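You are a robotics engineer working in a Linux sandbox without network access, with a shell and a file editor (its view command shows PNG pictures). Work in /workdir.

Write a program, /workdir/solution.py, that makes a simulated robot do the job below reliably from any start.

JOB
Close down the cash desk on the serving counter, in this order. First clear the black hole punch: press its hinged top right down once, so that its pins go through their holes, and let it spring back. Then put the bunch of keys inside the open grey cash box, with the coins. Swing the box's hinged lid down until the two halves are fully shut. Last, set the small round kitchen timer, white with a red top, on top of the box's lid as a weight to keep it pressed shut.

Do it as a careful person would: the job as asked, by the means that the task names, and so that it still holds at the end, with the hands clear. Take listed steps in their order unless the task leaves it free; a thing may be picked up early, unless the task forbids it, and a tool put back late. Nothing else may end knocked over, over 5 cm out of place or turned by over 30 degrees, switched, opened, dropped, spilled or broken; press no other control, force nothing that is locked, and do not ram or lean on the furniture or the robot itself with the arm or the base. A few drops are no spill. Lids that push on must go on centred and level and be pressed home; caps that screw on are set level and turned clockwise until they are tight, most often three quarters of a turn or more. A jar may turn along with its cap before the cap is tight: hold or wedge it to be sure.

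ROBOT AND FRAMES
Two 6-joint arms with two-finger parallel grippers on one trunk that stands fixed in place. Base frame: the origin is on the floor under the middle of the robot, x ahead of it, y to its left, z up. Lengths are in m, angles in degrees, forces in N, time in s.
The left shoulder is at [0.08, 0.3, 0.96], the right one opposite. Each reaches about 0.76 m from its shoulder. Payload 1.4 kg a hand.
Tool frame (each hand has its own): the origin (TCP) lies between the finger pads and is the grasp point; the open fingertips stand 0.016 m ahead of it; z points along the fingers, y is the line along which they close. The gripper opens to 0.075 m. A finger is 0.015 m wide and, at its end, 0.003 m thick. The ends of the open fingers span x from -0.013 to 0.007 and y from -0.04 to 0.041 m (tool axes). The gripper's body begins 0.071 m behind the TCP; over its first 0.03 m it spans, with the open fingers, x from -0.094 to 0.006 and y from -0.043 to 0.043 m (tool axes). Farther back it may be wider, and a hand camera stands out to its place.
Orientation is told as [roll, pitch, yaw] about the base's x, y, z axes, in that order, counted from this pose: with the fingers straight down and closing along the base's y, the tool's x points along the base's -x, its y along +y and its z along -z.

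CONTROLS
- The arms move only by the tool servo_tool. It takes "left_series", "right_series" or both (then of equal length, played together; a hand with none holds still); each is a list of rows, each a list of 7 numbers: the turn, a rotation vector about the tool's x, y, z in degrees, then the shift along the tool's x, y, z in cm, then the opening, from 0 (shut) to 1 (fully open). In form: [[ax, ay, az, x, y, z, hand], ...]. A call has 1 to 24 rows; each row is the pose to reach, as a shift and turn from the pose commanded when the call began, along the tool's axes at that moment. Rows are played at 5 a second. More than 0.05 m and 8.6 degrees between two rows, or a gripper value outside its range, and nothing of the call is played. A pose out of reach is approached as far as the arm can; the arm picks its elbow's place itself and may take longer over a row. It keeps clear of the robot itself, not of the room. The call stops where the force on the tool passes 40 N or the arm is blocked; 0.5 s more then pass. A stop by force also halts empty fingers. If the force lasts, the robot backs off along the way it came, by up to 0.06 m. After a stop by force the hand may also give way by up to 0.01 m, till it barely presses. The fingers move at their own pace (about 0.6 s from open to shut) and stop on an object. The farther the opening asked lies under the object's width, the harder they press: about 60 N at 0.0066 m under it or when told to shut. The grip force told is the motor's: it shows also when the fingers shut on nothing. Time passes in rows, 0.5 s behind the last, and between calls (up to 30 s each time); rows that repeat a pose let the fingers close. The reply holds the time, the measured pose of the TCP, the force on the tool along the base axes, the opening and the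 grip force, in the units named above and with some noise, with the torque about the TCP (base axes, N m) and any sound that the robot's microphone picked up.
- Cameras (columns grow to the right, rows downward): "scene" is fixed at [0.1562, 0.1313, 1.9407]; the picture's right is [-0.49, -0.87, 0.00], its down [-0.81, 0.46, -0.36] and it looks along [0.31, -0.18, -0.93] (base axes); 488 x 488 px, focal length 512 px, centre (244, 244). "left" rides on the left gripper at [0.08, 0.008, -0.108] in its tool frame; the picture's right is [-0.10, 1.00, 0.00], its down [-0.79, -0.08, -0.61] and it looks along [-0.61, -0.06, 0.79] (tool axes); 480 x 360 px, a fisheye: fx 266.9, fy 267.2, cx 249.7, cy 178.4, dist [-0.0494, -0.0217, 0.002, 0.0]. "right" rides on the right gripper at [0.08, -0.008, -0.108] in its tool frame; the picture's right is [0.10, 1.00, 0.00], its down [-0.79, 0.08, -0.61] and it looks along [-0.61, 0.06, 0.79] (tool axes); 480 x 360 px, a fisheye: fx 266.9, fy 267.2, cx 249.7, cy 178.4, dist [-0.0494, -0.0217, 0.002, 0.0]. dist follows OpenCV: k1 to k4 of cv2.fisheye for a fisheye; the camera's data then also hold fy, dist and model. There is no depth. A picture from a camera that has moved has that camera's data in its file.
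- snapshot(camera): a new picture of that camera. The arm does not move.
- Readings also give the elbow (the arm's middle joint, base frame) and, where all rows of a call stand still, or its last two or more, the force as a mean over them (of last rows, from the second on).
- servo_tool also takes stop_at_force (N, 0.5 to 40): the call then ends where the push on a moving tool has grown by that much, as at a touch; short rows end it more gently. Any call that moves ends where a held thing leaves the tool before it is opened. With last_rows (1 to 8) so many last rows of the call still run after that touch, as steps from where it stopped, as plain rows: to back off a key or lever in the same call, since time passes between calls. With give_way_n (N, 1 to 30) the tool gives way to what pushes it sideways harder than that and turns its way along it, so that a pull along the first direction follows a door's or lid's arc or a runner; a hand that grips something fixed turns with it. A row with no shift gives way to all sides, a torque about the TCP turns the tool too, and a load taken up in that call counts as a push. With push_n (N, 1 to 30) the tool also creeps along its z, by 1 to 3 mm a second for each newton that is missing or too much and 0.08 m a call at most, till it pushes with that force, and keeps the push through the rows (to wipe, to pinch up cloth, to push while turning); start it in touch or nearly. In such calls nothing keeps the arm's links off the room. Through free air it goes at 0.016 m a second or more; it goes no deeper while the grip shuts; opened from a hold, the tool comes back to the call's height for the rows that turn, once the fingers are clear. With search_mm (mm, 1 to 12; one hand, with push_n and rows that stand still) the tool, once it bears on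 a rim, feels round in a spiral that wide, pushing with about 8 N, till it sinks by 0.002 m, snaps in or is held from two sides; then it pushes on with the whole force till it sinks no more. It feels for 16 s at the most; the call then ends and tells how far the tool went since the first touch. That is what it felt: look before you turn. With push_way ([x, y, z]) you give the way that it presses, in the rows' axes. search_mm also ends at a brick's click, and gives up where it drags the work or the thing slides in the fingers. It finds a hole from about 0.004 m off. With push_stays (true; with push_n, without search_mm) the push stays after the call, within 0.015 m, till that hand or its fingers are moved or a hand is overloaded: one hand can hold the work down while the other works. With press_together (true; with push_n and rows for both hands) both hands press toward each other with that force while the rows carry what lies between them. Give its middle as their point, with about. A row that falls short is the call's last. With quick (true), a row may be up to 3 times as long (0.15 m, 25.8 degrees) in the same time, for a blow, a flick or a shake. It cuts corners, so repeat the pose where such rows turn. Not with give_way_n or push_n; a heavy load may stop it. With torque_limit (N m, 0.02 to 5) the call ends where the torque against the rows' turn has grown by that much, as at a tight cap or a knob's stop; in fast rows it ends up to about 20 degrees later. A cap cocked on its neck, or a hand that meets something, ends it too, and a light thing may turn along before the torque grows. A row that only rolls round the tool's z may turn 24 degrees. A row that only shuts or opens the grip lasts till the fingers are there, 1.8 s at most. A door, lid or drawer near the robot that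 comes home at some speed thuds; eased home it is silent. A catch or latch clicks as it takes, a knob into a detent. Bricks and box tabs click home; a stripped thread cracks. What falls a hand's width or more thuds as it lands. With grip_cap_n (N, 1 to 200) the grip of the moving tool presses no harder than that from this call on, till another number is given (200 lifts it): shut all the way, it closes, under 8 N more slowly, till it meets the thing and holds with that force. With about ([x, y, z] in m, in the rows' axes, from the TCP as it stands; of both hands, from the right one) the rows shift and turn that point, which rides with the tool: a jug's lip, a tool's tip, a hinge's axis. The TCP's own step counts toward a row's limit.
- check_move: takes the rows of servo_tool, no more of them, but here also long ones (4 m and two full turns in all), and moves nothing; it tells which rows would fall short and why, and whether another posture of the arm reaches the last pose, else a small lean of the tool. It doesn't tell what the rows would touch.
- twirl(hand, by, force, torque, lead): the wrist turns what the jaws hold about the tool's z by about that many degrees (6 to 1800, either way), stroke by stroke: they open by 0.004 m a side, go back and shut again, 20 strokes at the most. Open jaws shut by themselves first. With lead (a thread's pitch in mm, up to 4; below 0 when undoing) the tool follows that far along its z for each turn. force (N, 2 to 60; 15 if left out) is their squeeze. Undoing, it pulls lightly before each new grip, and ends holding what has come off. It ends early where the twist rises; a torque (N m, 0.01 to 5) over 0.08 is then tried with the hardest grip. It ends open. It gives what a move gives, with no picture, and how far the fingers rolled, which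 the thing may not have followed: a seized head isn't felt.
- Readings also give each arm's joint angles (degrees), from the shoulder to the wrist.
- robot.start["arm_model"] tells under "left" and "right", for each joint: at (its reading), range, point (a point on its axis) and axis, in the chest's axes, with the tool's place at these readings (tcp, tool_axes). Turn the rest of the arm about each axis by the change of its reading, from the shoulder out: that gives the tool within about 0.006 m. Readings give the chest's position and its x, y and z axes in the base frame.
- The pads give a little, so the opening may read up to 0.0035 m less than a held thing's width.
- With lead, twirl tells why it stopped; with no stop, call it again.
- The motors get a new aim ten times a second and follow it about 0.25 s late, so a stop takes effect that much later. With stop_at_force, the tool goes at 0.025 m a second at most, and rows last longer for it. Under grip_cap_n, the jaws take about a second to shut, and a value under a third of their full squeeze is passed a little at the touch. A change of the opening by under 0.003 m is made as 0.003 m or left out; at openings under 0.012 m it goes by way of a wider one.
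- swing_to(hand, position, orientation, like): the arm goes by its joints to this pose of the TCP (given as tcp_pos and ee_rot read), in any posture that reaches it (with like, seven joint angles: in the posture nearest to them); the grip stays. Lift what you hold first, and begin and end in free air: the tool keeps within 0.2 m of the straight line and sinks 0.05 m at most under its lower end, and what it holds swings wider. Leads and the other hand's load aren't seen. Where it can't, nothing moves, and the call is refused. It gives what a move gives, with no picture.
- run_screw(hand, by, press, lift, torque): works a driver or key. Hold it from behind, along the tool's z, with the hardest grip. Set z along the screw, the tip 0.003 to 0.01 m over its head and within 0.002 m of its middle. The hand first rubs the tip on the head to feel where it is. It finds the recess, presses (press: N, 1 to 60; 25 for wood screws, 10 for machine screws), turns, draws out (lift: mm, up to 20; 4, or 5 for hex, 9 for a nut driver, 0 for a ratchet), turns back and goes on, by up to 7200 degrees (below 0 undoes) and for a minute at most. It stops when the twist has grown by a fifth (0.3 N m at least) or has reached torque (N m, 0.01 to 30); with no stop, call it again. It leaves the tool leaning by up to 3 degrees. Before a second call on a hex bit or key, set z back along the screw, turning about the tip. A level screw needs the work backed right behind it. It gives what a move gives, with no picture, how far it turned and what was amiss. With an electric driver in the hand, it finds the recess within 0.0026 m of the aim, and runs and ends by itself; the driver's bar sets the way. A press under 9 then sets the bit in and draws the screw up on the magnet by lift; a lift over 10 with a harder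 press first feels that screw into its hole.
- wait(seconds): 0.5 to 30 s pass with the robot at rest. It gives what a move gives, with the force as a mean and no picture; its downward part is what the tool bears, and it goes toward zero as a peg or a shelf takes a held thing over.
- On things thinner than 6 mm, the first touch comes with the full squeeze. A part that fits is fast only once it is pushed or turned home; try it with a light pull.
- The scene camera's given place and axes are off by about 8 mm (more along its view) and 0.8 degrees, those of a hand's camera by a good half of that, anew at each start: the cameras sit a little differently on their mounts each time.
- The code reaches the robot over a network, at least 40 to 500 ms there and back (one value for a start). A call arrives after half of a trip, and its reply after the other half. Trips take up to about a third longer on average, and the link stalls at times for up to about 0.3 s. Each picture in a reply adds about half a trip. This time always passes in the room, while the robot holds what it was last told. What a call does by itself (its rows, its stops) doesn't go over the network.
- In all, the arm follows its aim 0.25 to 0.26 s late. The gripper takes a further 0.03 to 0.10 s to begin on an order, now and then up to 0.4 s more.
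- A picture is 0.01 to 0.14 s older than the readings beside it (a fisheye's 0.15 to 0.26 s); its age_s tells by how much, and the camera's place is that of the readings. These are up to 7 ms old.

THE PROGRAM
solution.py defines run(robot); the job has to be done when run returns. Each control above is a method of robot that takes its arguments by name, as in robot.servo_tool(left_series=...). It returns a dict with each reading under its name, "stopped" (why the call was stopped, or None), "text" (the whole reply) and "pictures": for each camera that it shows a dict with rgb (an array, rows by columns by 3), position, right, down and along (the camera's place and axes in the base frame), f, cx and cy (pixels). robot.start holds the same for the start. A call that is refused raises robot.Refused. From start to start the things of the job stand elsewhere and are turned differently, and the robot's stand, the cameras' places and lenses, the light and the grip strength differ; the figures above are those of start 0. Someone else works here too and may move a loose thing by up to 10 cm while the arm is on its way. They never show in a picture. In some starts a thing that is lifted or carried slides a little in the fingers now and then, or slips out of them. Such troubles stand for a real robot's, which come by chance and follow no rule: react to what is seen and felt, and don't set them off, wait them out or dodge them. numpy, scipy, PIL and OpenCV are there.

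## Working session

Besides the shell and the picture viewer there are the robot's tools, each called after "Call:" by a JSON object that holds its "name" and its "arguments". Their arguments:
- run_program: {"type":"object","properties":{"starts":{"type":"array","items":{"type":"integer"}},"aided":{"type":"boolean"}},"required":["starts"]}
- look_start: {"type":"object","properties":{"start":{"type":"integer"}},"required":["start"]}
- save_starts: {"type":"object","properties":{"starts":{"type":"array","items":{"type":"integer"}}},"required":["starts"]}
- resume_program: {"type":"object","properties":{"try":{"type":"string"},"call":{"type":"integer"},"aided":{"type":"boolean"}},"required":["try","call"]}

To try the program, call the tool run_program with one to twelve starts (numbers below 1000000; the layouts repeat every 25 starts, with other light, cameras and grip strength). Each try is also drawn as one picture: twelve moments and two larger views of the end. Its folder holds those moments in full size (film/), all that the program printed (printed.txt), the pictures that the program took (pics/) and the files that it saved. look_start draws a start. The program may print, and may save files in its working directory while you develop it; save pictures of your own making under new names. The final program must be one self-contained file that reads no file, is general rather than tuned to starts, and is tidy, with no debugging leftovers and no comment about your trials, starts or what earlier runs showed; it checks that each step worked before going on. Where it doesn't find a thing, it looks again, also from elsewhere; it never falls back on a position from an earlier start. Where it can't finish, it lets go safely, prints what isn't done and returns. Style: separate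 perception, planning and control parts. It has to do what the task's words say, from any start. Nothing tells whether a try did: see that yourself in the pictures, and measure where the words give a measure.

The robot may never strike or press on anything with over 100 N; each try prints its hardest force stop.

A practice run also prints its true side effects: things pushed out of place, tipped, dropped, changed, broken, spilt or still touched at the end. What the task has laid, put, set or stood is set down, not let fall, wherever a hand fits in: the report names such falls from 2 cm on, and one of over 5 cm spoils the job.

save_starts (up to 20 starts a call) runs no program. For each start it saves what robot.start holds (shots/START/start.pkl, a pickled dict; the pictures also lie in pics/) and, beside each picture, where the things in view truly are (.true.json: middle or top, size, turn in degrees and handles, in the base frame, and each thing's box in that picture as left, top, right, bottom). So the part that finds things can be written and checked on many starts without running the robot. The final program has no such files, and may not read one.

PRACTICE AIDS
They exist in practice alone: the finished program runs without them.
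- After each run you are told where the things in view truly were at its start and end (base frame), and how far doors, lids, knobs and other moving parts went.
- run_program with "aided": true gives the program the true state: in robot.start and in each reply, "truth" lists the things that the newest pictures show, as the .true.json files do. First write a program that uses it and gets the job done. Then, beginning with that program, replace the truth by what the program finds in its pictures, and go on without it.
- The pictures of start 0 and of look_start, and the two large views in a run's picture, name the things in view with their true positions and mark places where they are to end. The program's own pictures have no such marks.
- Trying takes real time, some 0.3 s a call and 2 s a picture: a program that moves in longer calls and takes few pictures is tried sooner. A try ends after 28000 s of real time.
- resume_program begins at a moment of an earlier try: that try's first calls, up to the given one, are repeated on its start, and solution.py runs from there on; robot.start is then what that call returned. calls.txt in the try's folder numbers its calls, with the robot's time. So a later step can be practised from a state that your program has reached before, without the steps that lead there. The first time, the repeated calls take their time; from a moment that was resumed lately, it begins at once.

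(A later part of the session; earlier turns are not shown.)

```bash
cd /workdir && cat src/h_job.py
```

```text
class Job:
    """The steps of the job, each with its looks and its checks."""
    SURE = {"box": 0.38, "punch": 0.25, "timer": 0.3, "keys": 0.29}

    def __init__(self, robot):
        self.robot = robot
        self.arms = {hand: Arm(robot, hand) for hand in SIDES}
        self.desk = Desk()
        self.scene_fix = None
        self.picked_at = None
        self.latched = False

    # ---- Looking ---------------------------------------------------------------------

    def scene_view(self):
        view = View(self.robot.snapshot(camera="scene")["pictures"]["scene"])
        if self.scene_fix is not None:
            view.pose = self.scene_fix @ view.pose
        for arm in self.arms.values():
            view.cover([solid.moved(arm.pose) for solid in hand_solids(arm.width)], 3)
            view.cover_balls(*arm.model.balls(arm.pose))
        return view

    def sure(self, name, sighting):
        log("  see", name, 1000 * sighting.pose.p, f"{sighting.pose.yaw:.1f} match {sighting.match:.2f} share {sighting.share:.2f}")
        return sighting.merit >= self.SURE[name]

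    def spot(self, name, view, doubt=1e-5):
        """Search a whole view for a thing and note its place; gives its pose as seen, or None."""
        desk, level = self.desk, COUNTER_Z
        if name == "box":
            sighting, lid = find_box(view, colour_edges(view), desk.box)
            desk.lid = lid if sighting.merit >= self.SURE[name] else desk.lid
        elif name == "punch":
            sighting = find_punch(view)
        elif name == "keys":
            sighting = find_keys(view, colour_edges(view), level, doubt)
        else:
            level = COUNTER_Z + LID_TOP_Z
            sighting = find_timer(view, level, doubt)
            if desk.lid > 0.0 or not desk.over_box(sighting.pose, 0.015):
                level = COUNTER_Z
                sighting = find_timer(view, level, doubt)
        if not self.sure(name, sighting):
            return None
        setattr(desk, name, upright(sighting.pose, level))
        desk.extend()
        return sighting.pose

    def survey(self):
        """Find the things from above, with both arms out of the way."""
        self.park()
        view, desk = self.scene_view(), self.desk
        box = self.spot("box", view)
        if box is None:
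            self.search_for("box")
        elif self.scene_fix is None:
            self.scene_fix = desk.box @ box.inverse()
            view.pose = self.scene_fix @ view.pose
        log("  lid", desk.lid)
        desk.timer = desk.keys = None
        self.spot("timer", view)
        if desk.lid > 0.0:
            self.spot("keys", view)
        view.cover([part.moved(desk.box) for part in box_parts(desk.lid)[0]], 1)
        self.spot("punch", view)

    def views_of(self, arm, points, distances, count):
        """Take the hand to places from which it sees these points, one after the other, and give each view."""
        earlier = []
        while len(earlier) < count:
            pose = plan_view(arm.model, self.desk, points, distances, earlier)
            if pose is None:
                return
            self.park(but=arm)
            arm.travel(pose, self.desk.in_transit(), FULL_OPENING)
            earlier.append(pose)
            yield arm.view()

    def search_for(self, name):
        """Look over the counter with the hands' cameras for a thing that the scene camera misses."""
        for y in (-0.35, -0.5, -0.2, -0.05, 0.1, 0.25, 0.4)[::-1 if name in ("punch", "timer") else 1]:
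            patch = circle(0.09, 0.0, 8) + [0.53, y, COUNTER_Z]
            distances = (0.22, 0.36) if name == "box" else (0.12, 0.24)
            for view, _ in self.views_of(self.arms["left" if y > 0 else "right"], patch, distances, 2):
                if self.spot(name, view, 0.006) is not None:
                    return
        raise Trouble(f"the {name} cannot be found")

    def calibrate(self):
        """Look at the box from several sides with each hand, and learn how the arms misread their poses."""
        desk, looks = self.desk, []
        rims = np.vstack([sample_line(rim, 0.04, True)[0] for rim in box_parts(desk.lid)[1][:2]])
        box = desk.box
        desk.doubt = 0.015
        for hand, arm in self.arms.items():
            first, good = len(looks), 0
            for view, tool in self.views_of(arm, desk.box.apply(rims), (0.08, 0.22), 7):
                seen = track_box(view, colour_edges(view), box, desk.lid, [2.5] * 3 + [0.012] * 3, tool.p)
                if self.sure("box", seen):
                    looks.append((hand, arm.model.joints(tool), seen.pose.inverse() @ tool))
                    models, box, agree = calibrate(looks, desk.box)
                    arm.model, good = models[hand], agree[first:].sum()
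                    log("  cal", hand, agree, 1000 * box.p[:2], models[hand].joint_error)
                if good >= 3:
                    break
            if good < 2:
                raise Trouble(f"the {hand} camera does not find the box where it was")
        for hand, arm in self.arms.items():
            arm.model = models[hand]
        correction = box @ desk.box.inverse()
        if self.scene_fix is not None:
            self.scene_fix = correction @ self.scene_fix
        self.desk = Desk(box, desk.lid, *(None if pose is None else correction @ pose for pose in (desk.punch, desk.timer, desk.keys)))
        self.desk.extend()

    def look_at_box(self, arm, load=None):
        """The box's pose as this arm has it. Where its camera sees too little, the scene camera has to agree."""
        desk = self.desk
        view, tool = arm.view()
        if load is not None:
            view.cover([Solid(tool.apply(load))], 4)
        sighting = track_box(view, colour_edges(view), desk.box, desk.lid, [0.7, 0.7, 1.2, 0.005, 0.005, 0.005], tool.p)
        near = apart(sighting.pose @ desk.box.inverse() @ tool, tool)[0] < 0.02
        if not (self.sure("box", sighting) and near):
            view = self.scene_view()
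            above = track_box(view, colour_edges(view), desk.box, desk.lid, flat_spread(0.004, 1.0))
            if not self.sure("box", above) or apart(above.pose, desk.box)[0] > 0.008:
                raise Trouble("the cash box is not where it was")
        return sighting.pose if near and sighting.merit > 0.25 else desk.box

    def look_at(self, arm, name, believed):
        """A thing's pose as this arm has it."""
        if name == "box":
            return self.look_at_box(arm)
        view, _ = arm.view()
        if name == "keys":
            sighting = find_keys(view, colour_edges(view), believed.p[2], 0.004)
        else:
            sighting = track_punch(view, believed) if name == "punch" else track_timer(view, believed, 0.006, 0.01)
        if not self.sure(name, sighting):
            raise Trouble(f"the hand does not see the {name} as expected")
        return sighting.pose

    def look_at_held_timer(self, arm, believed):
        """How the timer sits in the fingers now."""
        view, tool = arm.view()
        sighting = track_timer(view, tool @ believed, 0.005, 5.0)
        log("  held", 1000 * (tool.inverse() @ sighting.pose).p, to_rotvec(sighting.pose.R)[:2], arm.width, 1000 * arm.lag)
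        if not self.sure("timer", sighting):
            raise Trouble("the timer is not seen in the fingers")
        return tool.inverse() @ sighting.pose

    # ---- Moving ----------------------------------------------------------------------

    def park(self, but=None):
        for hand, arm in self.arms.items():
            rest = Pose(np.array([0.23, 0.42 * SIDES[hand], 1.02]), pointing(20 * SIDES[hand], 15))
            if arm is but or apart(arm.pose, rest)[0] < 0.04:
                continue
            if arm.reply is self.robot.start:
                arm.follow([arm.pose.shifted([-0.02, 0, 0.04]), rest], 0.025)
            else:
                arm.travel(rest, self.desk.in_transit(), FULL_OPENING)

    def close_in(self, name, planner, opening):
        """Bring a hand to the first pose of the best plan for a thing, and look at the thing from there.

        Gives the arm, the thing's pose as seen and the plan's poses in the thing's frame.
        """
        if getattr(self.desk, name) is None:
            self.search_for(name)
        for _ in range(4):
            plan = cheapest(planner(arm.model, self.desk) for arm in self.arms.values())
            if plan.poses is None:
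                raise Trouble(f"no hand can get at the {name}")
            arm, believed = self.arms[plan.hand], getattr(self.desk, name)
            log("  plan", name, plan.hand, f"cost {plan.cost:.1f}", arm.model.joints(plan.poses[-1]))
            self.park(but=arm)
            arm.travel(plan.poses[0], self.desk.in_transit(), opening)
            seen = self.look_at(arm, name, believed)
            shift, swing = apart(upright(seen, believed.p[2]), believed)
            if name == "box" or (shift < 0.012 and swing < 8):
                return arm, seen, believed.inverse() @ plan.poses
            setattr(self.desk, name, upright(seen, believed.p[2]))
            self.desk.extend()
        raise Trouble(f"the place of the {name} keeps changing")

    def pick_up(self, arm, force, width, height):
        """Grip what is between the fingers, check that it is as wide as it should be, and lift it."""
        opening, place = arm.opening, arm.pose
        arm.grip(force)
        log("  grip", arm.width)
        arm.view()  # DEBUG
        if abs(arm.width - width) > 0.0035:
            arm.release(opening)
            raise Trouble("the fingers have not got the right hold")
        self.picked_at = place
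        arm.slide(place.shifted(height * UP))

    def carry_to_box(self, arm, plan, load):
        """Take the held thing to the plan's first pose; gives the plan's poses fitted to the box as seen from there."""
        if plan.poses is None:
            raise Trouble("there is no room to set the load down")
        arm.travel(plan.poses[0], self.desk.in_transit(), load=load)
        if not arm.holding:
            raise Trouble("the fingers have lost their load")
        return self.look_at_box(arm, load) @ self.desk.box.inverse() @ plan.poses

    def recover(self):
        """Put back what a hand still holds, draw both hands clear and look at the desk again."""
        for arm in self.arms.values():
            if arm.holding:
                arm.travel(self.picked_at.shifted(0.03 * UP), self.desk.in_transit(), load=cuboid((-0.03, 0.03), (-0.03, 0.03), (0.02,)))
                arm.touch_down(self.picked_at, 0.015)
                arm.release(min(arm.width + 0.013, FULL_OPENING))
            if arm.pose.p[0] > 0.33 and arm.pose.p[2] < COUNTER_Z + 0.06:
                arm.follow([arm.pose.shifted(0.008 * UP).backed(0.04)])
        self.survey()

    # ---- The steps -------------------------------------------------------------------

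    def get_ready(self):
        self.survey()
        self.calibrate()
        for name in ("punch", "timer"):
            if getattr(self.desk, name) is None:
                self.search_for(name)

    def clear_punch(self):
        arm, punch, poses = self.close_in("punch", plan_punch_press, 0.0)
        above, over, touch, pressed = punch @ poses
        arm.slide(over, 0.002)
        arm.heard = ""

        def at_its_stop():
            return "thud" in arm.heard and touch.p[2] - arm.pose.p[2] > 0.014

        stroke = pressed.p - touch.p
        depth = arm.sink(touch, 0.029, lambda: at_its_stop() or arm.force > 35, 0.009, stroke / -stroke[2])
        went_down = at_its_stop() or depth > 0.026
        if at_its_stop() and arm.force < 28:
            arm.play([arm.aim.shifted(-0.006 * UP)] * 2)
        arm.follow([over, above])
        if not went_down:
            raise Trouble("the punch's top has not gone right down")

    def stow_keys(self):
        if self.desk.keys is None:
            self.search_for("keys")
        if self.desk.over_box(self.desk.keys, 0.0):
            return
        arm, keys, (_, near, over, grasp) = self.close_in("keys", plan_key_grasp, LOOK_OPENING)
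        arm.slide(keys @ near)
        keys = self.look_at(arm, "keys", keys)
        shift, swing = apart(arm.pose, keys @ near)
        if shift > 0.015 or swing > 10:
            raise Trouble("the keys have moved")
        arm.slide(keys @ over, opening=KEY_OPENING)
        if not arm.touch_down(keys @ grasp, 0.014):
            raise Trouble("the fingers do not find the counter")
        arm.view()  # DEBUG
        self.pick_up(arm, 30, KEY_BLADE_WIDTH, 0.025)
        plan = plan_key_drop(arm.model, self.desk, grasp.inverse())
        above, over, down = self.carry_to_box(arm, plan, grasp.inverse().apply(KEY_OUTLINE))
        arm.slide(over)
        arm.touch_down(down, 0.006)
        log("  release", arm.width, 1000 * (arm.pose.p - down.p))
        if arm.holding and arm.pose.p[2] > down.p[2] + 0.02:
            raise Trouble("the keys do not reach the box's floor")
        arm.release(KEY_OPENING)
        arm.follow([arm.pose.shifted(0.015 * UP), over, above])
        arm.release(LOOK_OPENING)
        if not self.desk.over_box(self.spot("keys", arm.view()[0], 0.006), 0.0):
            raise Trouble("the keys are not seen in the box")

    def swing_lid(self):
        if self.desk.lid == 0.0:
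            return
        arm, box, poses = self.close_in("box", plan_lid_swing, FULL_OPENING)
        poses = box @ poses
        arm.heard = ""
        for i, pose in enumerate(poses[1:]):
            arm.slide(pose, 0.003 if i in (0, len(poses.p) - 4) else 0.007)
            log("   lid", i, 1000 * (arm.pose.p - pose.p), 1000 * arm.lag, arm.force, arm.heard)
            if i % 4 == 0 or i == len(poses.p) - 4: arm.view()  # DEBUG
        self.latched = "click" in arm.heard
        self.desk.lid = 0.0
        self.survey()
        if self.desk.lid > 0.0:
            raise Trouble("the lid has stayed up")

    def latch_lid(self):
        if self.latched:
            return
        arm, box, poses = self.close_in("box", plan_lid_press, 0.0)
        above, over, touch, _ = box @ poses
        arm.slide(over)
        arm.heard = ""
        depth = arm.sink(touch, 0.02, lambda: "click" in arm.heard or arm.force > 30, 0.008)
        arm.follow([over, above])
        if "click" not in arm.heard and depth < -0.002:
            raise Trouble("the lid does not go fully shut")

    def weight_lid(self):
        if self.desk.timer is None:
            self.search_for("timer")
        if self.desk.over_box(self.desk.timer, 0.015):
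            return
        arm, timer, (_, _, grasp, _) = self.close_in("timer", plan_timer_grasp, FULL_OPENING)
        for back in (0.048, 0.0):
            goal = (timer @ grasp).backed(back)
            arm.slide(goal, 0.0025)
            timer = self.look_at(arm, "timer", timer)
            if apart(timer @ grasp.backed(back), goal)[0] > 0.012:
                raise Trouble("the timer has moved")
        held = arm.pose.inverse() @ timer
        log("  miss", 1000 * (held.p - grasp.inverse().p))
        self.pick_up(arm, 30, 2 * TIMER_RADIUS - 0.001, 0.03)
        self.desk.timer = None
        held = self.look_at_held_timer(arm, Pose(held.p * [1, 0, 1], held.R))
        poses = self.carry_to_box(arm, plan_timer_drop(arm.model, self.desk, held), held.apply(TIMER.points[::3]))
        planned, held = held, self.look_at_held_timer(arm, held)
        _, down, _, clear = poses.shifted(poses[1].at(planned.p) - poses[1].at(held.p))
        if not arm.touch_down(down, 0.015):
            raise Trouble("the timer does not find the lid")
        arm.view()  # DEBUG
        arm.release(FULL_OPENING)
        self.desk.timer = upright(arm.pose @ held)
        arm.follow([arm.pose.shifted(0.004 * UP), clear], lift=0.004)
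        self.survey()
        if not self.desk.over_box(self.desk.timer, 0.015):
            raise Trouble("the timer is not seen on the lid")


def attempt(job, step, tries=6):
    """Carry out a step, getting clear and looking again after each trouble; tells whether it was done."""
    for remaining in range(tries, -1, -1):
        try:
            if remaining < tries:
                job.recover()
            if remaining:
                step()
                return True
        except (Trouble, job.robot.Refused) as trouble:
            print(f"{step.__name__}: {trouble}")
            log("  TROUBLE", trouble)
    return False


def run(robot):
    job = Job(robot)
    watch(job)
    steps = ((job.get_ready, "finding the things"), (job.clear_punch, "clearing the punch"),
             (job.stow_keys, "putting the keys in the box"), (job.swing_lid, "swinging the lid down"),
             (job.latch_lid, "pressing the lid home"), (job.weight_lid, "setting the timer on the lid"))
    try:
        for index, (step, _) in enumerate(steps):
            log("  STEP", step.__name__)
            if not attempt(job, step):
                print("Not done: " + "; ".join(name for _, name in steps[index:]) + ".")
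                return
        print("The cash desk is closed down.")
    finally:
        dump(job)
```

```bash
cd /workdir && cat src/g_arm.py
```

```text
# ======================================================================================
# Control
# ======================================================================================

class Trouble(Exception):
    """A step cannot go on as planned."""


class Arm:
    """Moves one arm and keeps its last readings."""

    def __init__(self, robot, hand):
        self.robot, self.hand = robot, hand
        self.model = ArmModel(hand)
        self.reply = robot.start
        self.aim, self.aim_known = self.reading, False
        self.opening = FULL_OPENING
        first_view = View(robot.start["pictures"][hand])
        self.told_mount = self.reading.inverse() @ first_view.pose
        self.mount = find_mount(first_view, self.reading, self.width)
        self.heard = ""

    @property
    def reading(self):
        axes = Rotation.from_euler("xyz", self.reply[f"{self.hand}_ee_rot"], degrees=True).as_matrix()
        return Pose(np.array(self.reply[f"{self.hand}_tcp_pos"]), axes @ FINGERS_DOWN)

    @property
    def pose(self):
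        return self.model.true(self.reading)

    @property
    def width(self):
        return self.reply[f"{self.hand}_width"]

    @property
    def force(self):
        return np.linalg.norm(self.reply[f"{self.hand}_contact_force"])

    @property
    def lag(self):
        """How far the tool has stayed from its command; the soft joints press in proportion."""
        return self.reading.p - self.aim.p

    @property
    def holding(self):
        return self.opening == 0.0 and self.width > 0.004

    def play(self, aims, opening=None, **options):
        """Command these poses, row by row; tells whether all rows ran."""
        if opening is not None:
            self.opening = opening
        for first in range(0, len(aims), 24):
            part = [ArmModel(self.hand).within_limits(aim) for aim in aims[first:first + 24]]
            steps = [self.aim.inverse() @ aim for aim in part]
            rows = [[*to_rotvec(s.R).tolist(), *(100 * s.p).tolist(), float(self.opening / FULL_OPENING)] for s in steps]
            self.reply = self.robot.servo_tool(**{f"{self.hand}_series": rows}, **options)
            self.heard += "".join(line for line in self.reply["text"].splitlines() if line.startswith("heard"))
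            if self.reply["stopped"] or "out of reach" in self.reply["text"]:
                self.aim, self.aim_known = self.reading, False
                return False
            self.aim = part[-1]
        return True

    def renew_aim(self):
        """At first and after a stop, the robot's own aim is known only roughly: tell it one outright."""
        aim = ArmModel(self.hand).within_limits(self.aim)
        angles = Rotation.from_matrix(aim.R @ FINGERS_DOWN).as_euler("xyz", degrees=True)
        with suppress(self.robot.Refused):
            self.reply = self.robot.swing_to(hand=self.hand, position=aim.p.tolist(), orientation=angles.tolist(),
                                             like=self.reply[f"{self.hand}_joint angles"])
            self.aim, self.aim_known = aim, True

    def go_on(self, aims, opening=None):
        if not self.play(aims, opening):
            raise Trouble(f"the {self.hand} arm was stopped: {self.reply['stopped'] or 'out of reach'}")

    def follow(self, poses, step=0.008, opening=None, rest=1, lift=0.0):
        """Go through these true poses on straight lines; `lift` makes up for the arm's sag."""
        aims = [self.aim]
        for pose in poses:
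            aims += between(aims[-1], self.model.read(pose).shifted(lift * UP), step, min(600 * step, 7.5))
        self.go_on(aims[1:] + aims[-1:] * rest, opening)

    def travel(self, goal, blocks, opening=None, load=None):
        """Go to `goal` through free air."""
        corners = plan_route(self.model, self.pose, goal, max(self.width, opening or 0.0), blocks, load)
        if corners is None:
            raise Trouble(f"the {self.hand} arm has no free way")
        lift = 0.004 if load is None else np.clip(-self.lag[2], 0.008, 0.025)
        for leg in zip(corners, corners[1:]):
            count = 1 + int(np.linalg.norm((leg[1] - leg[0]) * JOINT_LEVERS) / 0.02 + np.abs(leg[1] - leg[0]).max() / 20)
            self.follow(self.model.pose(joint_path(np.array(leg), count)), 0.028, opening, lift=lift)
        if not self.aim_known:
            self.renew_aim()

    def slide(self, goal, tolerance=0.005, opening=None):
        """Make a short, straight move to `goal`, guided by the readings; stop short rather than force it."""
        for _ in range(4 + int(apart(self.pose, goal)[0] / 0.02)):
            miss, swing = goal.p - self.pose.p, to_rotvec(goal.R @ self.pose.R.T)
            distance = np.linalg.norm(miss)
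            if distance < tolerance and np.linalg.norm(swing) < 1.5 and opening in (None, self.opening):
                return
            shift = miss * (min(0.9, 0.025 / distance) if distance > 0.008 else 0.7)
            self.go_on(between(self.aim, Pose(self.aim.p + shift, from_rotvec(0.8 * swing) @ self.aim.R), 0.007, 3.0), opening)
            if np.linalg.norm(self.lag) > 0.035:
                raise Trouble(f"the {self.hand} hand met something on its way")

    def sink(self, goal, depth, enough, step=0.005, slope=np.zeros(3)):
        """Go down in small steps over `goal`, at most to `depth` below it, till enough() holds.

        Gives how far below the goal the tool has been.
        """
        deepest = goal.p[2] - self.pose.p[2]
        for _ in range(40):
            log("    sink", f"below {1000 * deepest:.1f} lag {1000 * self.lag[2]:.1f} force {self.force:.1f}", 1000 * (goal.p + slope * max(deepest, 0) - self.pose.p)[:2])
            aside = (goal.p + slope * max(deepest, 0) - self.pose.p) * [0.4, 0.4, 0]
            if enough() or deepest >= depth or not self.play(between(self.aim, self.aim.shifted(aside - step * UP), 0.004, 3.0)):
                break
            deepest = max(deepest, goal.p[2] - self.pose.p[2])
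        return deepest

    def touch_down(self, goal, depth):
        """Come down onto a surface that is expected at `goal`; tells whether it was felt there."""
        self.slide(goal.shifted(0.011 * UP), 0.002)
        borne = max(self.lag[2] + 0.006, 0.009)
        return -0.009 < self.sink(goal, depth, lambda: self.lag[2] > borne) < depth

    def grip(self, force):
        """Shut the fingers gently, then squeeze."""
        self.play([self.aim] * 6, 0.0, grip_cap_n=7)
        self.play([self.aim] * 2, 0.0, grip_cap_n=force)

    def release(self, opening):
        self.play([self.aim] * 3, opening, grip_cap_n=200)

    def view(self):
        """A new picture of the hand's camera, with its own fingers masked, and the tool's pose."""
        view = View(self.robot.snapshot(camera=self.hand)["pictures"][self.hand])
        tool = self.model.true(view.pose @ self.told_mount.inverse())
        view.pose = tool @ self.mount
        view.cover([solid.moved(tool) for solid in hand_solids(self.width)], 4)
        return view, tool
```

Call:
{"name": "run_program", "arguments": {"starts": [15,22,4,14,2,1,10,19]}}

```text
start 15: the program ran to its end; ended at 367 s after 180 calls; force stops 0; side effects: none; picture: runs/017_start15/film.png
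truly, at the start (base frame, m): hole punch lever middle [0.51, 0.16, 0.938], turned to -0.0 degrees (shut 0.0, open 16.0); bunch of keys middle [0.537, -0.416, 0.883], turned -47.0 degrees; cash box top [0.56, -0.173, 0.884], turned 85.0 degrees; cash box lid middle [0.43, -0.163, 1.014], turned to 105.0 degrees (shut 0.0, open 105.0); kitchen timer middle [0.44, 0.037, 0.897], turned 154.0 degrees; coin middle [0.534, -0.248, 0.885], turned 29.0 degrees; hole punch middle [0.52, 0.16, 0.899], turned -90.0 degrees; coin middle [0.584, -0.248, 0.885], turned -171.0 degrees; coin middle [0.535, -0.198, 0.885], turned -11.0 degrees; card reader cancel key middle [0.64, -0.511, 0.905], slid to -0.0 (shut 0.0, open 0.002); dial middle [0.44, 0.037, 0.928], turned to 0.0 degrees (shut 0.0, open 355.0); coin middle [0.585, -0.198, 0.885], turned 149.0 degrees; cash box middle [0.56, -0.173, 0.906], turned 85.0 degrees; coin middle [0.535, -0.148, 0.885], turned -51.0 degrees; coin middle [0.585, -0.148, 0.885], turned 109.0 degrees; desk bell middle [0.57, 0.52, 0.911], turned 90.0 degrees
truly, at the end (base frame, m): hole punch lever middle [0.51, 0.16, 0.938], turned to -0.0 degrees (shut 0.0, open 16.0); bunch of keys middle [0.55, -0.19, 0.889], turned 51.0 degrees; cash box top [0.56, -0.173, 0.884], turned 85.0 degrees; cash box lid middle [0.562, -0.173, 0.956], turned to -0.0 degrees (shut 0.0, open 105.0); kitchen timer middle [0.599, -0.178, 0.98], turned 102.0 degrees; desk bell middle [0.57, 0.52, 0.911], turned 90.0 degrees; coin middle [0.534, -0.248, 0.885], turned 29.0 degrees; coin middle [0.535, -0.198, 0.885], turned -11.0 degrees; hole punch middle [0.52, 0.16, 0.899], turned -90.0 degrees; coin middle [0.584, -0.248, 0.885], turned -171.0 degrees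; cash box middle [0.56, -0.173, 0.906], turned 85.0 degrees; coin middle [0.536, -0.148, 0.885], turned -51.0 degrees; card reader cancel key middle [0.64, -0.511, 0.905], slid to -0.0 (shut 0.0, open 0.002); coin middle [0.585, -0.198, 0.885], turned 149.0 degrees; dial middle [0.599, -0.178, 1.01], turned to 0.0 degrees (shut 0.0, open 355.0)
truly, parts that move: hole punch lever turns from 0 (shut) to 16 (open) degrees: -0 at the start, -0 to 16 on the way, -0 at the end; cash box lid turns from 0 (shut) to 105 (open) degrees: 105 at the start, -0 to 105 on the way, -0 at the end; card reader cancel key slides from 0 (shut) to 2 (open) mm: -0 at the start, -0 to -0 on the way, -0 at the end; dial turns from 0 (shut) to 355 (open) degrees: 0 at the start, 0 to 0 on the way, 0 at the end; butter lid turns from 0 (shut) to 95 (open) degrees: -0 at the start, -0 to -0 on the way, -0 at the end; coffee machine lid turns from 0 (shut) to 100 (open) degrees: -0 at the start, -0 to -0 on the way, -0 at the end; card reader enter key slides from 0 (shut) to 2 (open) mm: -0 at the start, -0 to -0 on the way, -0 at the end; coffee machine switch turns from -7 (shut) to 7 (open) degrees: -7 at the start, -7 to -7 on the way, -7 at the end
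[46] heard: thud
swing_lid: the left hand met something on its way
[116] heard: click
[139] STOPPED stopped in row 3 (right hand): the arm was blocked (hand on something outside); the commanded pose is now the measured one
The cash desk is closed down.

start 22: the program ran to its end; ended at 372 s after 184 calls; force stops 0; side effects: none; picture: runs/017_start22/film.png
truly, at the start (base frame, m): hole punch lever middle [0.56, 0.26, 0.938], turned to -0.0 degrees (shut 0.0, open 16.0); bunch of keys middle [0.613, -0.316, 0.883], turned 16.0 degrees; cash box top [0.566, -0.097, 0.884], turned -86.0 degrees; cash box lid middle [0.696, -0.087, 1.014], turned to 105.0 degrees (shut 0.0, open 105.0); kitchen timer middle [0.485, 0.135, 0.897], turned -86.0 degrees; hole punch middle [0.57, 0.26, 0.899], turned -90.0 degrees; dial middle [0.485, 0.135, 0.928], turned to 0.0 degrees (shut 0.0, open 355.0); coin middle [0.552, -0.175, 0.885], turned -101.0 degrees; coin middle [0.545, -0.125, 0.885], turned -61.0 degrees; coin middle [0.602, -0.167, 0.885], turned 98.0 degrees; cash box middle [0.566, -0.097, 0.906], turned -86.0 degrees; coin middle [0.538, -0.076, 0.885], turned -21.0 degrees; coin middle [0.594, -0.118, 0.885], turned 138.0 degrees; coin middle [0.587, -0.069, 0.885], turned 179.0 degrees; coin middle [0.53, -0.027, 0.885], turned 19.0 degrees; card reader cancel key middle [0.69, -0.411, 0.905], slid to -0.0 (shut 0.0, open 0.002)
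truly, at the end (base frame, m): hole punch lever middle [0.56, 0.26, 0.938], turned to -0.0 degrees (shut 0.0, open 16.0); bunch of keys middle [0.558, -0.093, 0.888], turned -16.0 degrees; cash box top [0.566, -0.097, 0.884], turned -85.0 degrees; cash box lid middle [0.564, -0.097, 0.956], turned to -0.0 degrees (shut 0.0, open 105.0); kitchen timer middle [0.527, -0.101, 0.98], turned -131.0 degrees; hole punch middle [0.571, 0.26, 0.899], turned -90.0 degrees; dial middle [0.527, -0.101, 1.01], turned to 0.0 degrees (shut 0.0, open 355.0)
truly, parts that move: hole punch lever turns from 0 (shut) to 16 (open) degrees: -0 at the start, -0 to 16 on the way, -0 at the end; cash box lid turns from 0 (shut) to 105 (open) degrees: 105 at the start, -0 to 105 on the way, -0 at the end; dial turns from 0 (shut) to 355 (open) degrees: 0 at the start, 0 to 0 on the way, 0 at the end; card reader cancel key slides from 0 (shut) to 2 (open) mm: -0 at the start, -0 to -0 on the way, -0 at the end; card reader enter key slides from 0 (shut) to 2 (open) mm: -0 at the start, -0 to -0 on the way, -0 at the end; card reader five key slides from 0 (shut) to 2 (open) mm: -0 at the start, -0 to -0 on the way, -0 at the end; butter lid turns from 0 (shut) to 95 (open) degrees: -0 at the start, -0 to -0 on the way, -0 at the end; pager one key slides from 0 (shut) to 4 (open) mm: -0 at the start, -0 to -0 on the way, -0 at the end
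[46] heard: thud
[136] heard: click
The cash desk is closed down.

start 4: the program ran to its end; ended at 356 s after 195 calls; force stops 0; side effects: none; picture: runs/017_start4/film.png
truly, at the start (base frame, m): hole punch lever middle [0.51, 0.21, 0.938], turned to -0.0 degrees (shut 0.0, open 16.0); bunch of keys middle [0.466, -0.415, 0.883], turned -90.0 degrees; cash box top [0.551, -0.155, 0.884], turned -96.0 degrees; cash box lid middle [0.68, -0.169, 1.014], turned to 105.0 degrees (shut 0.0, open 105.0); kitchen timer middle [0.509, 0.06, 0.897], turned -54.0 degrees; coin middle [0.523, -0.229, 0.885], turned -112.0 degrees; hole punch middle [0.52, 0.21, 0.899], turned -90.0 degrees; coin middle [0.525, -0.179, 0.885], turned -72.0 degrees; coin middle [0.573, -0.231, 0.885], turned 88.0 degrees; coin middle [0.527, -0.129, 0.885], turned -32.0 degrees; cash box middle [0.551, -0.155, 0.906], turned -96.0 degrees; coin middle [0.575, -0.181, 0.885], turned 128.0 degrees; coin middle [0.529, -0.079, 0.885], turned 8.0 degrees; dial middle [0.509, 0.06, 0.928], turned to 0.0 degrees (shut 0.0, open 355.0); coin middle [0.577, -0.131, 0.885], turned 168.0 degrees; coin middle [0.579, -0.081, 0.885], turned -152.0 degrees
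truly, at the end (base frame, m): hole punch lever middle [0.51, 0.21, 0.938], turned to -0.0 degrees (shut 0.0, open 16.0); bunch of keys middle [0.539, -0.157, 0.888], turned -29.0 degrees; cash box top [0.545, -0.166, 0.884], turned -96.0 degrees; cash box lid middle [0.543, -0.166, 0.956], turned to -0.0 degrees (shut 0.0, open 105.0); kitchen timer middle [0.499, -0.164, 0.98], turned -111.0 degrees; coin middle [0.518, -0.24, 0.885], turned -112.0 degrees; dial middle [0.499, -0.164, 1.01], turned to 0.6 degrees (shut 0.0, open 355.0); hole punch middle [0.52, 0.21, 0.899], turned -90.0 degrees; desk bell middle [0.57, 0.57, 0.911], turned 90.0 degrees; coin middle [0.516, -0.18, 0.885], turned -74.0 degrees; coin middle [0.569, -0.241, 0.885], turned 88.0 degrees; cash box middle [0.545, -0.166, 0.906], turned -96.0 degrees; coin middle [0.521, -0.139, 0.885], turned -32.0 degrees; card reader enter key middle [0.635, -0.493, 0.905], slid to -0.0 (shut 0.0, open 0.002); card reader cancel key middle [0.64, -0.461, 0.905], slid to -0.0 (shut 0.0, open 0.002); coin middle [0.57, -0.191, 0.885], turned 128.0 degrees
truly, parts that move: hole punch lever turns from 0 (shut) to 16 (open) degrees: -0 at the start, -0 to 16 on the way, -0 at the end; cash box lid turns from 0 (shut) to 105 (open) degrees: 105 at the start, -0 to 105 on the way, -0 at the end; dial turns from 0 (shut) to 355 (open) degrees: 0 at the start, 0 to 0.6 on the way, 0.6 at the end; card reader cancel key slides from 0 (shut) to 2 (open) mm: -0 at the start, -0 to -0 on the way, -0 at the end; card reader enter key slides from 0 (shut) to 2 (open) mm: -0 at the start, -0 to -0 on the way, -0 at the end; pager one key slides from 0 (shut) to 4 (open) mm: -0 at the start, -0 to -0 on the way,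 -0 at the end; pager four key slides from 0 (shut) to 4 (open) mm: -0 at the start, -0 to -0 on the way, -0 at the end; pager seven key slides from 0 (shut) to 4 (open) mm: -0 at the start, -0 to -0 on the way, -0 at the end
[39] heard: thud
[61] STOPPED stopped in row 1 (right hand): the held thing left the tool; the commanded pose is now the measured one
stow_keys: the right arm was stopped: stopped in row 1 (right hand): the held thing left the tool; the commanded pose is now the measured one
[148] heard: click
The cash desk is closed down.

start 14: the program ran to its end; ended at 400 s after 184 calls; force stops 0; side effects: none; picture: runs/017_start14/film.png
truly, at the start (base frame, m): hole punch lever middle [0.51, 0.21, 0.938], turned to -0.0 degrees (shut 0.0, open 16.0); bunch of keys middle [0.599, -0.328, 0.883], turned 54.0 degrees; cash box top [0.528, -0.107, 0.884], turned 96.0 degrees; cash box lid middle [0.399, -0.121, 1.014], turned to 105.0 degrees (shut 0.0, open 105.0); kitchen timer middle [0.453, 0.093, 0.897], turned -64.0 degrees; hole punch middle [0.52, 0.21, 0.899], turned -90.0 degrees; coin middle [0.517, -0.185, 0.885], turned 40.0 degrees; dial middle [0.453, 0.093, 0.928], turned to 0.0 degrees (shut 0.0, open 355.0); coin middle [0.508, -0.136, 0.885], turned 0.0 degrees; coin middle [0.566, -0.176, 0.885], turned -160.0 degrees; coin middle [0.499, -0.087, 0.885], turned -40.0 degrees; cash box middle [0.528, -0.107, 0.906], turned 96.0 degrees; coin middle [0.557, -0.127, 0.885], turned 160.0 degrees; coin middle [0.49, -0.038, 0.885], turned -80.0 degrees; coin middle [0.548, -0.078, 0.885], turned 120.0 degrees; coin middle [0.539, -0.029, 0.885], turned 80.0 degrees
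truly, at the end (base frame, m): hole punch lever middle [0.51, 0.21, 0.938], turned to -0.0 degrees (shut 0.0, open 16.0); cash box lid middle [0.53, -0.107, 0.956], turned to -0.0 degrees (shut 0.0, open 105.0); kitchen timer middle [0.569, -0.103, 0.98], turned -86.0 degrees; hole punch middle [0.52, 0.21, 0.899], turned -90.0 degrees; desk bell middle [0.57, 0.57, 0.911], turned 90.0 degrees; card reader enter key middle [0.635, -0.493, 0.905], slid to -0.0 (shut 0.0, open 0.002); card reader cancel key middle [0.64, -0.461, 0.905], slid to -0.0 (shut 0.0, open 0.002); cash box middle [0.528, -0.107, 0.906], turned 96.0 degrees
truly, parts that move: hole punch lever turns from 0 (shut) to 16 (open) degrees: -0 at the start, -0 to 16 on the way, -0 at the end; cash box lid turns from 0 (shut) to 105 (open) degrees: 105 at the start, -0 to 105 on the way, -0 at the end; dial turns from 0 (shut) to 355 (open) degrees: 0 at the start, 0 to 0 on the way, 0 at the end; card reader cancel key slides from 0 (shut) to 2 (open) mm: -0 at the start, -0 to -0 on the way, -0 at the end; card reader enter key slides from 0 (shut) to 2 (open) mm: -0 at the start, -0 to -0 on the way, -0 at the end; coffee machine switch turns from -7 (shut) to 7 (open) degrees: -7 at the start, -7 to -7 on the way, -7 at the end; pager one key slides from 0 (shut) to 4 (open) mm: -0 at the start, -0 to -0 on the way, -0 at the end; pager four key slides from 0 (shut) to 4 (open) mm: -0 at the start, -0 to -0 on the way, -0 at the end
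[44] heard: thud
stow_keys: the keys have moved
[137] heard: click
The cash desk is closed down.

start 2: the program ran to its end; ended at 414 s after 184 calls; force stops 0; side effects: none; picture: runs/017_start2/film.png
truly, at the start (base frame, m): hole punch lever middle [0.56, 0.26, 0.938], turned to -0.0 degrees (shut 0.0, open 16.0); bunch of keys middle [0.496, -0.31, 0.883], turned -96.0 degrees; cash box top [0.544, -0.105, 0.884], turned 101.0 degrees; cash box lid middle [0.416, -0.13, 1.014], turned to 105.0 degrees (shut 0.0, open 105.0); kitchen timer middle [0.568, 0.128, 0.897], turned -108.0 degrees; hole punch middle [0.57, 0.26, 0.899], turned -90.0 degrees; dial middle [0.568, 0.128, 0.928], turned to 0.0 degrees (shut 0.0, open 355.0); coin middle [0.54, -0.184, 0.885], turned 45.0 degrees; coin middle [0.526, -0.136, 0.885], turned 5.0 degrees; coin middle [0.513, -0.087, 0.885], turned -35.0 degrees; cash box middle [0.544, -0.105, 0.906], turned 101.0 degrees; coin middle [0.588, -0.171, 0.885], turned -155.0 degrees; coin middle [0.575, -0.123, 0.885], turned 165.0 degrees; coin middle [0.5, -0.039, 0.885], turned -75.0 degrees; guest pager middle [0.72, 0.35, 0.89], turned -90.0 degrees; guest pager middle [0.72, 0.21, 0.89], turned -90.0 degrees
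truly, at the end (base frame, m): hole punch lever middle [0.56, 0.26, 0.938], turned to -0.0 degrees (shut 0.0, open 16.0); bunch of keys middle [0.545, -0.126, 0.889], turned -90.0 degrees; cash box lid middle [0.546, -0.104, 0.956], turned to -0.0 degrees (shut 0.0, open 105.0); kitchen timer middle [0.498, -0.1, 0.98], turned -119.0 degrees; hole punch middle [0.571, 0.26, 0.899], turned -90.0 degrees; coin middle [0.54, -0.183, 0.885], turned 45.0 degrees; dial middle [0.498, -0.1, 1.01], turned to 0.1 degrees (shut 0.0, open 355.0); coin middle [0.526, -0.136, 0.885], turned 6.0 degrees
truly, parts that move: hole punch lever turns from 0 (shut) to 16 (open) degrees: -0 at the start, -0 to 16 on the way, -0 at the end; cash box lid turns from 0 (shut) to 105 (open) degrees: 105 at the start, -0 to 105 on the way, -0 at the end; dial turns from 0 (shut) to 355 (open) degrees: 0 at the start, 0 to 0.1 on the way, 0.1 at the end; card reader cancel key slides from 0 (shut) to 2 (open) mm: -0 at the start, -0 to -0 on the way, -0 at the end; card reader enter key slides from 0 (shut) to 2 (open) mm: -0 at the start, -0 to -0 on the way, -0 at the end; card reader five key slides from 0 (shut) to 2 (open) mm: -0 at the start, -0 to -0 on the way, -0 at the end; butter lid turns from 0 (shut) to 95 (open) degrees: -0 at the start, -0 to -0 on the way, -0 at the end; pager one key slides from 0 (shut) to 4 (open) mm: -0 at the start, -0 to -0 on the way, -0 at the end
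[43] heard: thud
stow_keys: the keys have moved
[133] heard: click
The cash desk is closed down.

start 1: the program ran to its end; ended at 328 s after 165 calls; force stops 0; side effects: none; picture: runs/017_start1/film.png
truly, at the start (base frame, m): hole punch lever middle [0.46, 0.21, 0.938], turned to -0.0 degrees (shut 0.0, open 16.0); bunch of keys middle [0.503, -0.371, 0.883], turned -58.0 degrees; cash box top [0.463, -0.128, 0.884], turned -125.0 degrees; cash box lid middle [0.569, -0.203, 1.014], turned to 105.0 degrees (shut 0.0, open 105.0); kitchen timer middle [0.399, 0.09, 0.897], turned 55.0 degrees; coin middle [0.403, -0.179, 0.885], turned -141.0 degrees; coin middle [0.446, -0.205, 0.885], turned 59.0 degrees; hole punch middle [0.47, 0.21, 0.899], turned -90.0 degrees; coin middle [0.429, -0.136, 0.885], turned -101.0 degrees; coin middle [0.471, -0.162, 0.885], turned 99.0 degrees; cash box middle [0.463, -0.128, 0.906], turned -125.0 degrees; dial middle [0.399, 0.09, 0.928], turned to 0.0 degrees (shut 0.0, open 355.0); coin middle [0.455, -0.094, 0.885], turned -61.0 degrees; coin middle [0.497, -0.12, 0.885], turned 139.0 degrees; coin middle [0.48, -0.051, 0.885], turned -21.0 degrees; coin middle [0.523, -0.077, 0.885], turned 179.0 degrees
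truly, at the end (base frame, m): hole punch lever middle [0.46, 0.21, 0.938], turned to -0.0 degrees (shut 0.0, open 16.0); cash box top [0.463, -0.128, 0.884], turned -125.0 degrees; cash box lid middle [0.461, -0.127, 0.956], turned to -0.0 degrees (shut 0.0, open 105.0); kitchen timer middle [0.442, -0.111, 0.984], turned -19.0 degrees; coin middle [0.403, -0.179, 0.885], turned -141.0 degrees; hole punch middle [0.47, 0.21, 0.899], turned -90.0 degrees; coin middle [0.446, -0.205, 0.885], turned 59.0 degrees; desk bell middle [0.52, 0.57, 0.911], turned 90.0 degrees; coin middle [0.428, -0.136, 0.885], turned -101.0 degrees; dial middle [0.438, -0.108, 1.014], turned to 0.0 degrees (shut 0.0, open 355.0); coin middle [0.471, -0.162, 0.885], turned 99.0 degrees; card reader enter key middle [0.585, -0.493, 0.905], slid to -0.0 (shut 0.0, open 0.002); card reader cancel key middle [0.59, -0.461, 0.905], slid to -0.0 (shut 0.0, open 0.002); cash box middle [0.463, -0.128, 0.906], turned -125.0 degrees; card reader five key middle [0.619, -0.483, 0.911], slid to -0.0 (shut 0.0, open 0.002); guest pager middle [0.62, 0.3, 0.89], turned -90.0 degrees
truly, parts that move: hole punch lever turns from 0 (shut) to 16 (open) degrees: -0 at the start, -0 to 16 on the way, -0 at the end; cash box lid turns from 0 (shut) to 105 (open) degrees: 105 at the start, -0 to 105 on the way, -0 at the end; dial turns from 0 (shut) to 355 (open) degrees: 0 at the start, 0 to 0 on the way, 0 at the end; card reader cancel key slides from 0 (shut) to 2 (open) mm: -0 at the start, -0 to -0 on the way, -0 at the end; card reader enter key slides from 0 (shut) to 2 (open) mm: -0 at the start, -0 to -0 on the way, -0 at the end; card reader five key slides from 0 (shut) to 2 (open) mm: -0 at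 the start, -0 to -0 on the way, -0 at the end; pager one key slides from 0 (shut) to 4 (open) mm: -0 at the start, -0 to -0 on the way, -0 at the end; receipt printer feed button slides from 0 (shut) to 2 (open) mm: -0 at the start, -0 to -0 on the way, -0 at the end
[42] heard: thud
[123] heard: click
The cash desk is closed down.

start 10: the program ran to its end; ended at 378 s after 203 calls; force stops 0; side effects: none; picture: runs/017_start10/film.png
truly, at the start (base frame, m): hole punch lever middle [0.46, 0.21, 0.938], turned to -0.0 degrees (shut 0.0, open 16.0); bunch of keys middle [0.515, -0.384, 0.883], turned 9.0 degrees; cash box top [0.46, -0.083, 0.884], turned -169.0 degrees; cash box lid middle [0.485, -0.211, 1.014], turned to 105.0 degrees (shut 0.0, open 105.0); kitchen timer middle [0.437, 0.082, 0.897], turned -141.0 degrees; hole punch middle [0.47, 0.21, 0.899], turned -90.0 degrees; coin middle [0.394, -0.127, 0.885], turned 15.0 degrees; coin middle [0.442, -0.114, 0.885], turned 55.0 degrees; coin middle [0.381, -0.079, 0.885], turned 175.0 degrees; dial middle [0.437, 0.082, 0.928], turned to 0.0 degrees (shut 0.0, open 355.0); coin middle [0.429, -0.065, 0.885], turned -145.0 degrees; cash box middle [0.46, -0.083, 0.906], turned -169.0 degrees; coin middle [0.491, -0.101, 0.885], turned 95.0 degrees; coin middle [0.478, -0.052, 0.885], turned -105.0 degrees; guest pager middle [0.62, 0.3, 0.89], turned -90.0 degrees; coin middle [0.539, -0.087, 0.885], turned 135.0 degrees
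truly, at the end (base frame, m): hole punch lever middle [0.46, 0.21, 0.938], turned to -0.0 degrees (shut 0.0, open 16.0); cash box top [0.463, -0.088, 0.884], turned -166.0 degrees; cash box lid middle [0.462, -0.085, 0.956], turned to -0.0 degrees (shut 0.0, open 105.0); kitchen timer middle [0.454, -0.051, 0.98], turned -89.0 degrees; hole punch middle [0.47, 0.21, 0.899], turned -90.0 degrees; desk bell middle [0.52, 0.57, 0.911], turned 90.0 degrees; coin middle [0.399, -0.134, 0.885], turned 18.0 degrees; card reader enter key middle [0.585, -0.493, 0.905], slid to -0.0 (shut 0.0, open 0.002); card reader cancel key middle [0.59, -0.461, 0.905], slid to -0.0 (shut 0.0, open 0.002); coin middle [0.384, -0.086, 0.885], turned 178.0 degrees; coin middle [0.446, -0.119, 0.885], turned 58.0 degrees; card reader five key middle [0.619, -0.483, 0.911], slid to -0.0 (shut 0.0, open 0.002); cash box middle [0.463, -0.088, 0.906], turned -166.0 degrees; guest pager middle [0.62, 0.3, 0.89], turned -90.0 degrees; dial middle [0.454, -0.051, 1.01], turned to 0.0 degrees (shut 0.0, open 355.0); coin middle [0.495, -0.104, 0.885], turned 97.0 degrees
truly, parts that move: hole punch lever turns from 0 (shut) to 16 (open) degrees: -0 at the start, -0 to 16 on the way, -0 at the end; cash box lid turns from 0 (shut) to 105 (open) degrees: 105 at the start, -0 to 105 on the way, -0 at the end; dial turns from 0 (shut) to 355 (open) degrees: 0 at the start, 0 to 0 on the way, 0 at the end; card reader cancel key slides from 0 (shut) to 2 (open) mm: -0 at the start, -0 to -0 on the way, -0 at the end; card reader enter key slides from 0 (shut) to 2 (open) mm: -0 at the start, -0 to -0 on the way, -0 at the end; card reader five key slides from 0 (shut) to 2 (open) mm: -0 at the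 start, -0 to -0 on the way, -0 at the end; butter lid turns from 0 (shut) to 95 (open) degrees: -0 at the start, -0 to -0 on the way, -0 at the end; receipt printer feed button slides from 0 (shut) to 2 (open) mm: -0 at the start, -0 to -0 on the way, -0 at the end
[38] heard: thud
swing_lid: the right hand met something on its way
[154] heard: click
The cash desk is closed down.

start 19: the program ran to its end; ended at 423 s after 199 calls; force stops 0; side effects: none; picture: runs/017_start19/film.png
truly, at the start (base frame, m): hole punch lever middle [0.51, 0.21, 0.938], turned to -0.0 degrees (shut 0.0, open 16.0); bunch of keys middle [0.548, -0.405, 0.883], turned 173.0 degrees; cash box top [0.502, -0.134, 0.884], turned -176.0 degrees; cash box lid middle [0.51, -0.264, 1.014], turned to 105.0 degrees (shut 0.0, open 105.0); kitchen timer middle [0.571, 0.082, 0.897], turned 86.0 degrees; hole punch middle [0.52, 0.21, 0.899], turned -90.0 degrees; coin middle [0.431, -0.169, 0.885], turned 8.0 degrees; coin middle [0.481, -0.162, 0.885], turned 48.0 degrees; card reader cancel key middle [0.64, -0.461, 0.905], slid to -0.0 (shut 0.0, open 0.002); card reader enter key middle [0.635, -0.493, 0.905], slid to -0.0 (shut 0.0, open 0.002); coin middle [0.424, -0.119, 0.885], turned 168.0 degrees; coin middle [0.53, -0.155, 0.885], turned 88.0 degrees; cash box middle [0.502, -0.134, 0.906], turned -176.0 degrees; card reader five key middle [0.669, -0.483, 0.911], slid to -0.0 (shut 0.0, open 0.002); coin middle [0.474, -0.113, 0.885], turned -152.0 degrees; coin middle [0.58, -0.149, 0.885], turned 128.0 degrees
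truly, at the end (base frame, m): hole punch lever middle [0.51, 0.21, 0.938], turned to -0.0 degrees (shut 0.0, open 16.0); cash box lid middle [0.502, -0.132, 0.956], turned to -0.0 degrees (shut 0.0, open 105.0); kitchen timer middle [0.499, -0.096, 0.98], turned 149.0 degrees; coin middle [0.431, -0.169, 0.885], turned 8.0 degrees; hole punch middle [0.52, 0.21, 0.899], turned -90.0 degrees; coin middle [0.48, -0.162, 0.885], turned 48.0 degrees; desk bell middle [0.57, 0.57, 0.911], turned 90.0 degrees; cash box middle [0.502, -0.134, 0.906], turned -176.0 degrees; dial middle [0.499, -0.096, 1.01], turned to 0.0 degrees (shut 0.0, open 355.0); coin middle [0.53, -0.155, 0.885], turned 88.0 degrees; card reader enter key middle [0.635, -0.493, 0.905], slid to -0.0 (shut 0.0, open 0.002); card reader cancel key middle [0.64, -0.461, 0.905], slid to -0.0 (shut 0.0, open 0.002)
truly, parts that move: hole punch lever turns from 0 (shut) to 16 (open) degrees: -0 at the start, -0 to 16 on the way, -0 at the end; cash box lid turns from 0 (shut) to 105 (open) degrees: 105 at the start, -0 to 105 on the way, -0 at the end; card reader cancel key slides from 0 (shut) to 2 (open) mm: -0 at the start, -0 to -0 on the way, -0 at the end; card reader enter key slides from 0 (shut) to 2 (open) mm: -0 at the start, -0 to -0 on the way, -0 at the end; card reader five key slides from 0 (shut) to 2 (open) mm: -0 at the start, -0 to -0 on the way, -0 at the end; dial turns from 0 (shut) to 355 (open) degrees: 0 at the start, 0 to 0 on the way, 0 at the end; butter lid turns from 0 (shut) to 95 (open) degrees: -0 at the start, -0 to -0 on the way, -0 at the end; pager one key slides from 0 (shut) to 4 (open) mm: -0 at the start, -0 to -0 on the way, -0 at the end
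[41] heard: thud
[120] heard: click
weight_lid: the timer is not seen in the fingers
The cash desk is closed down.
```

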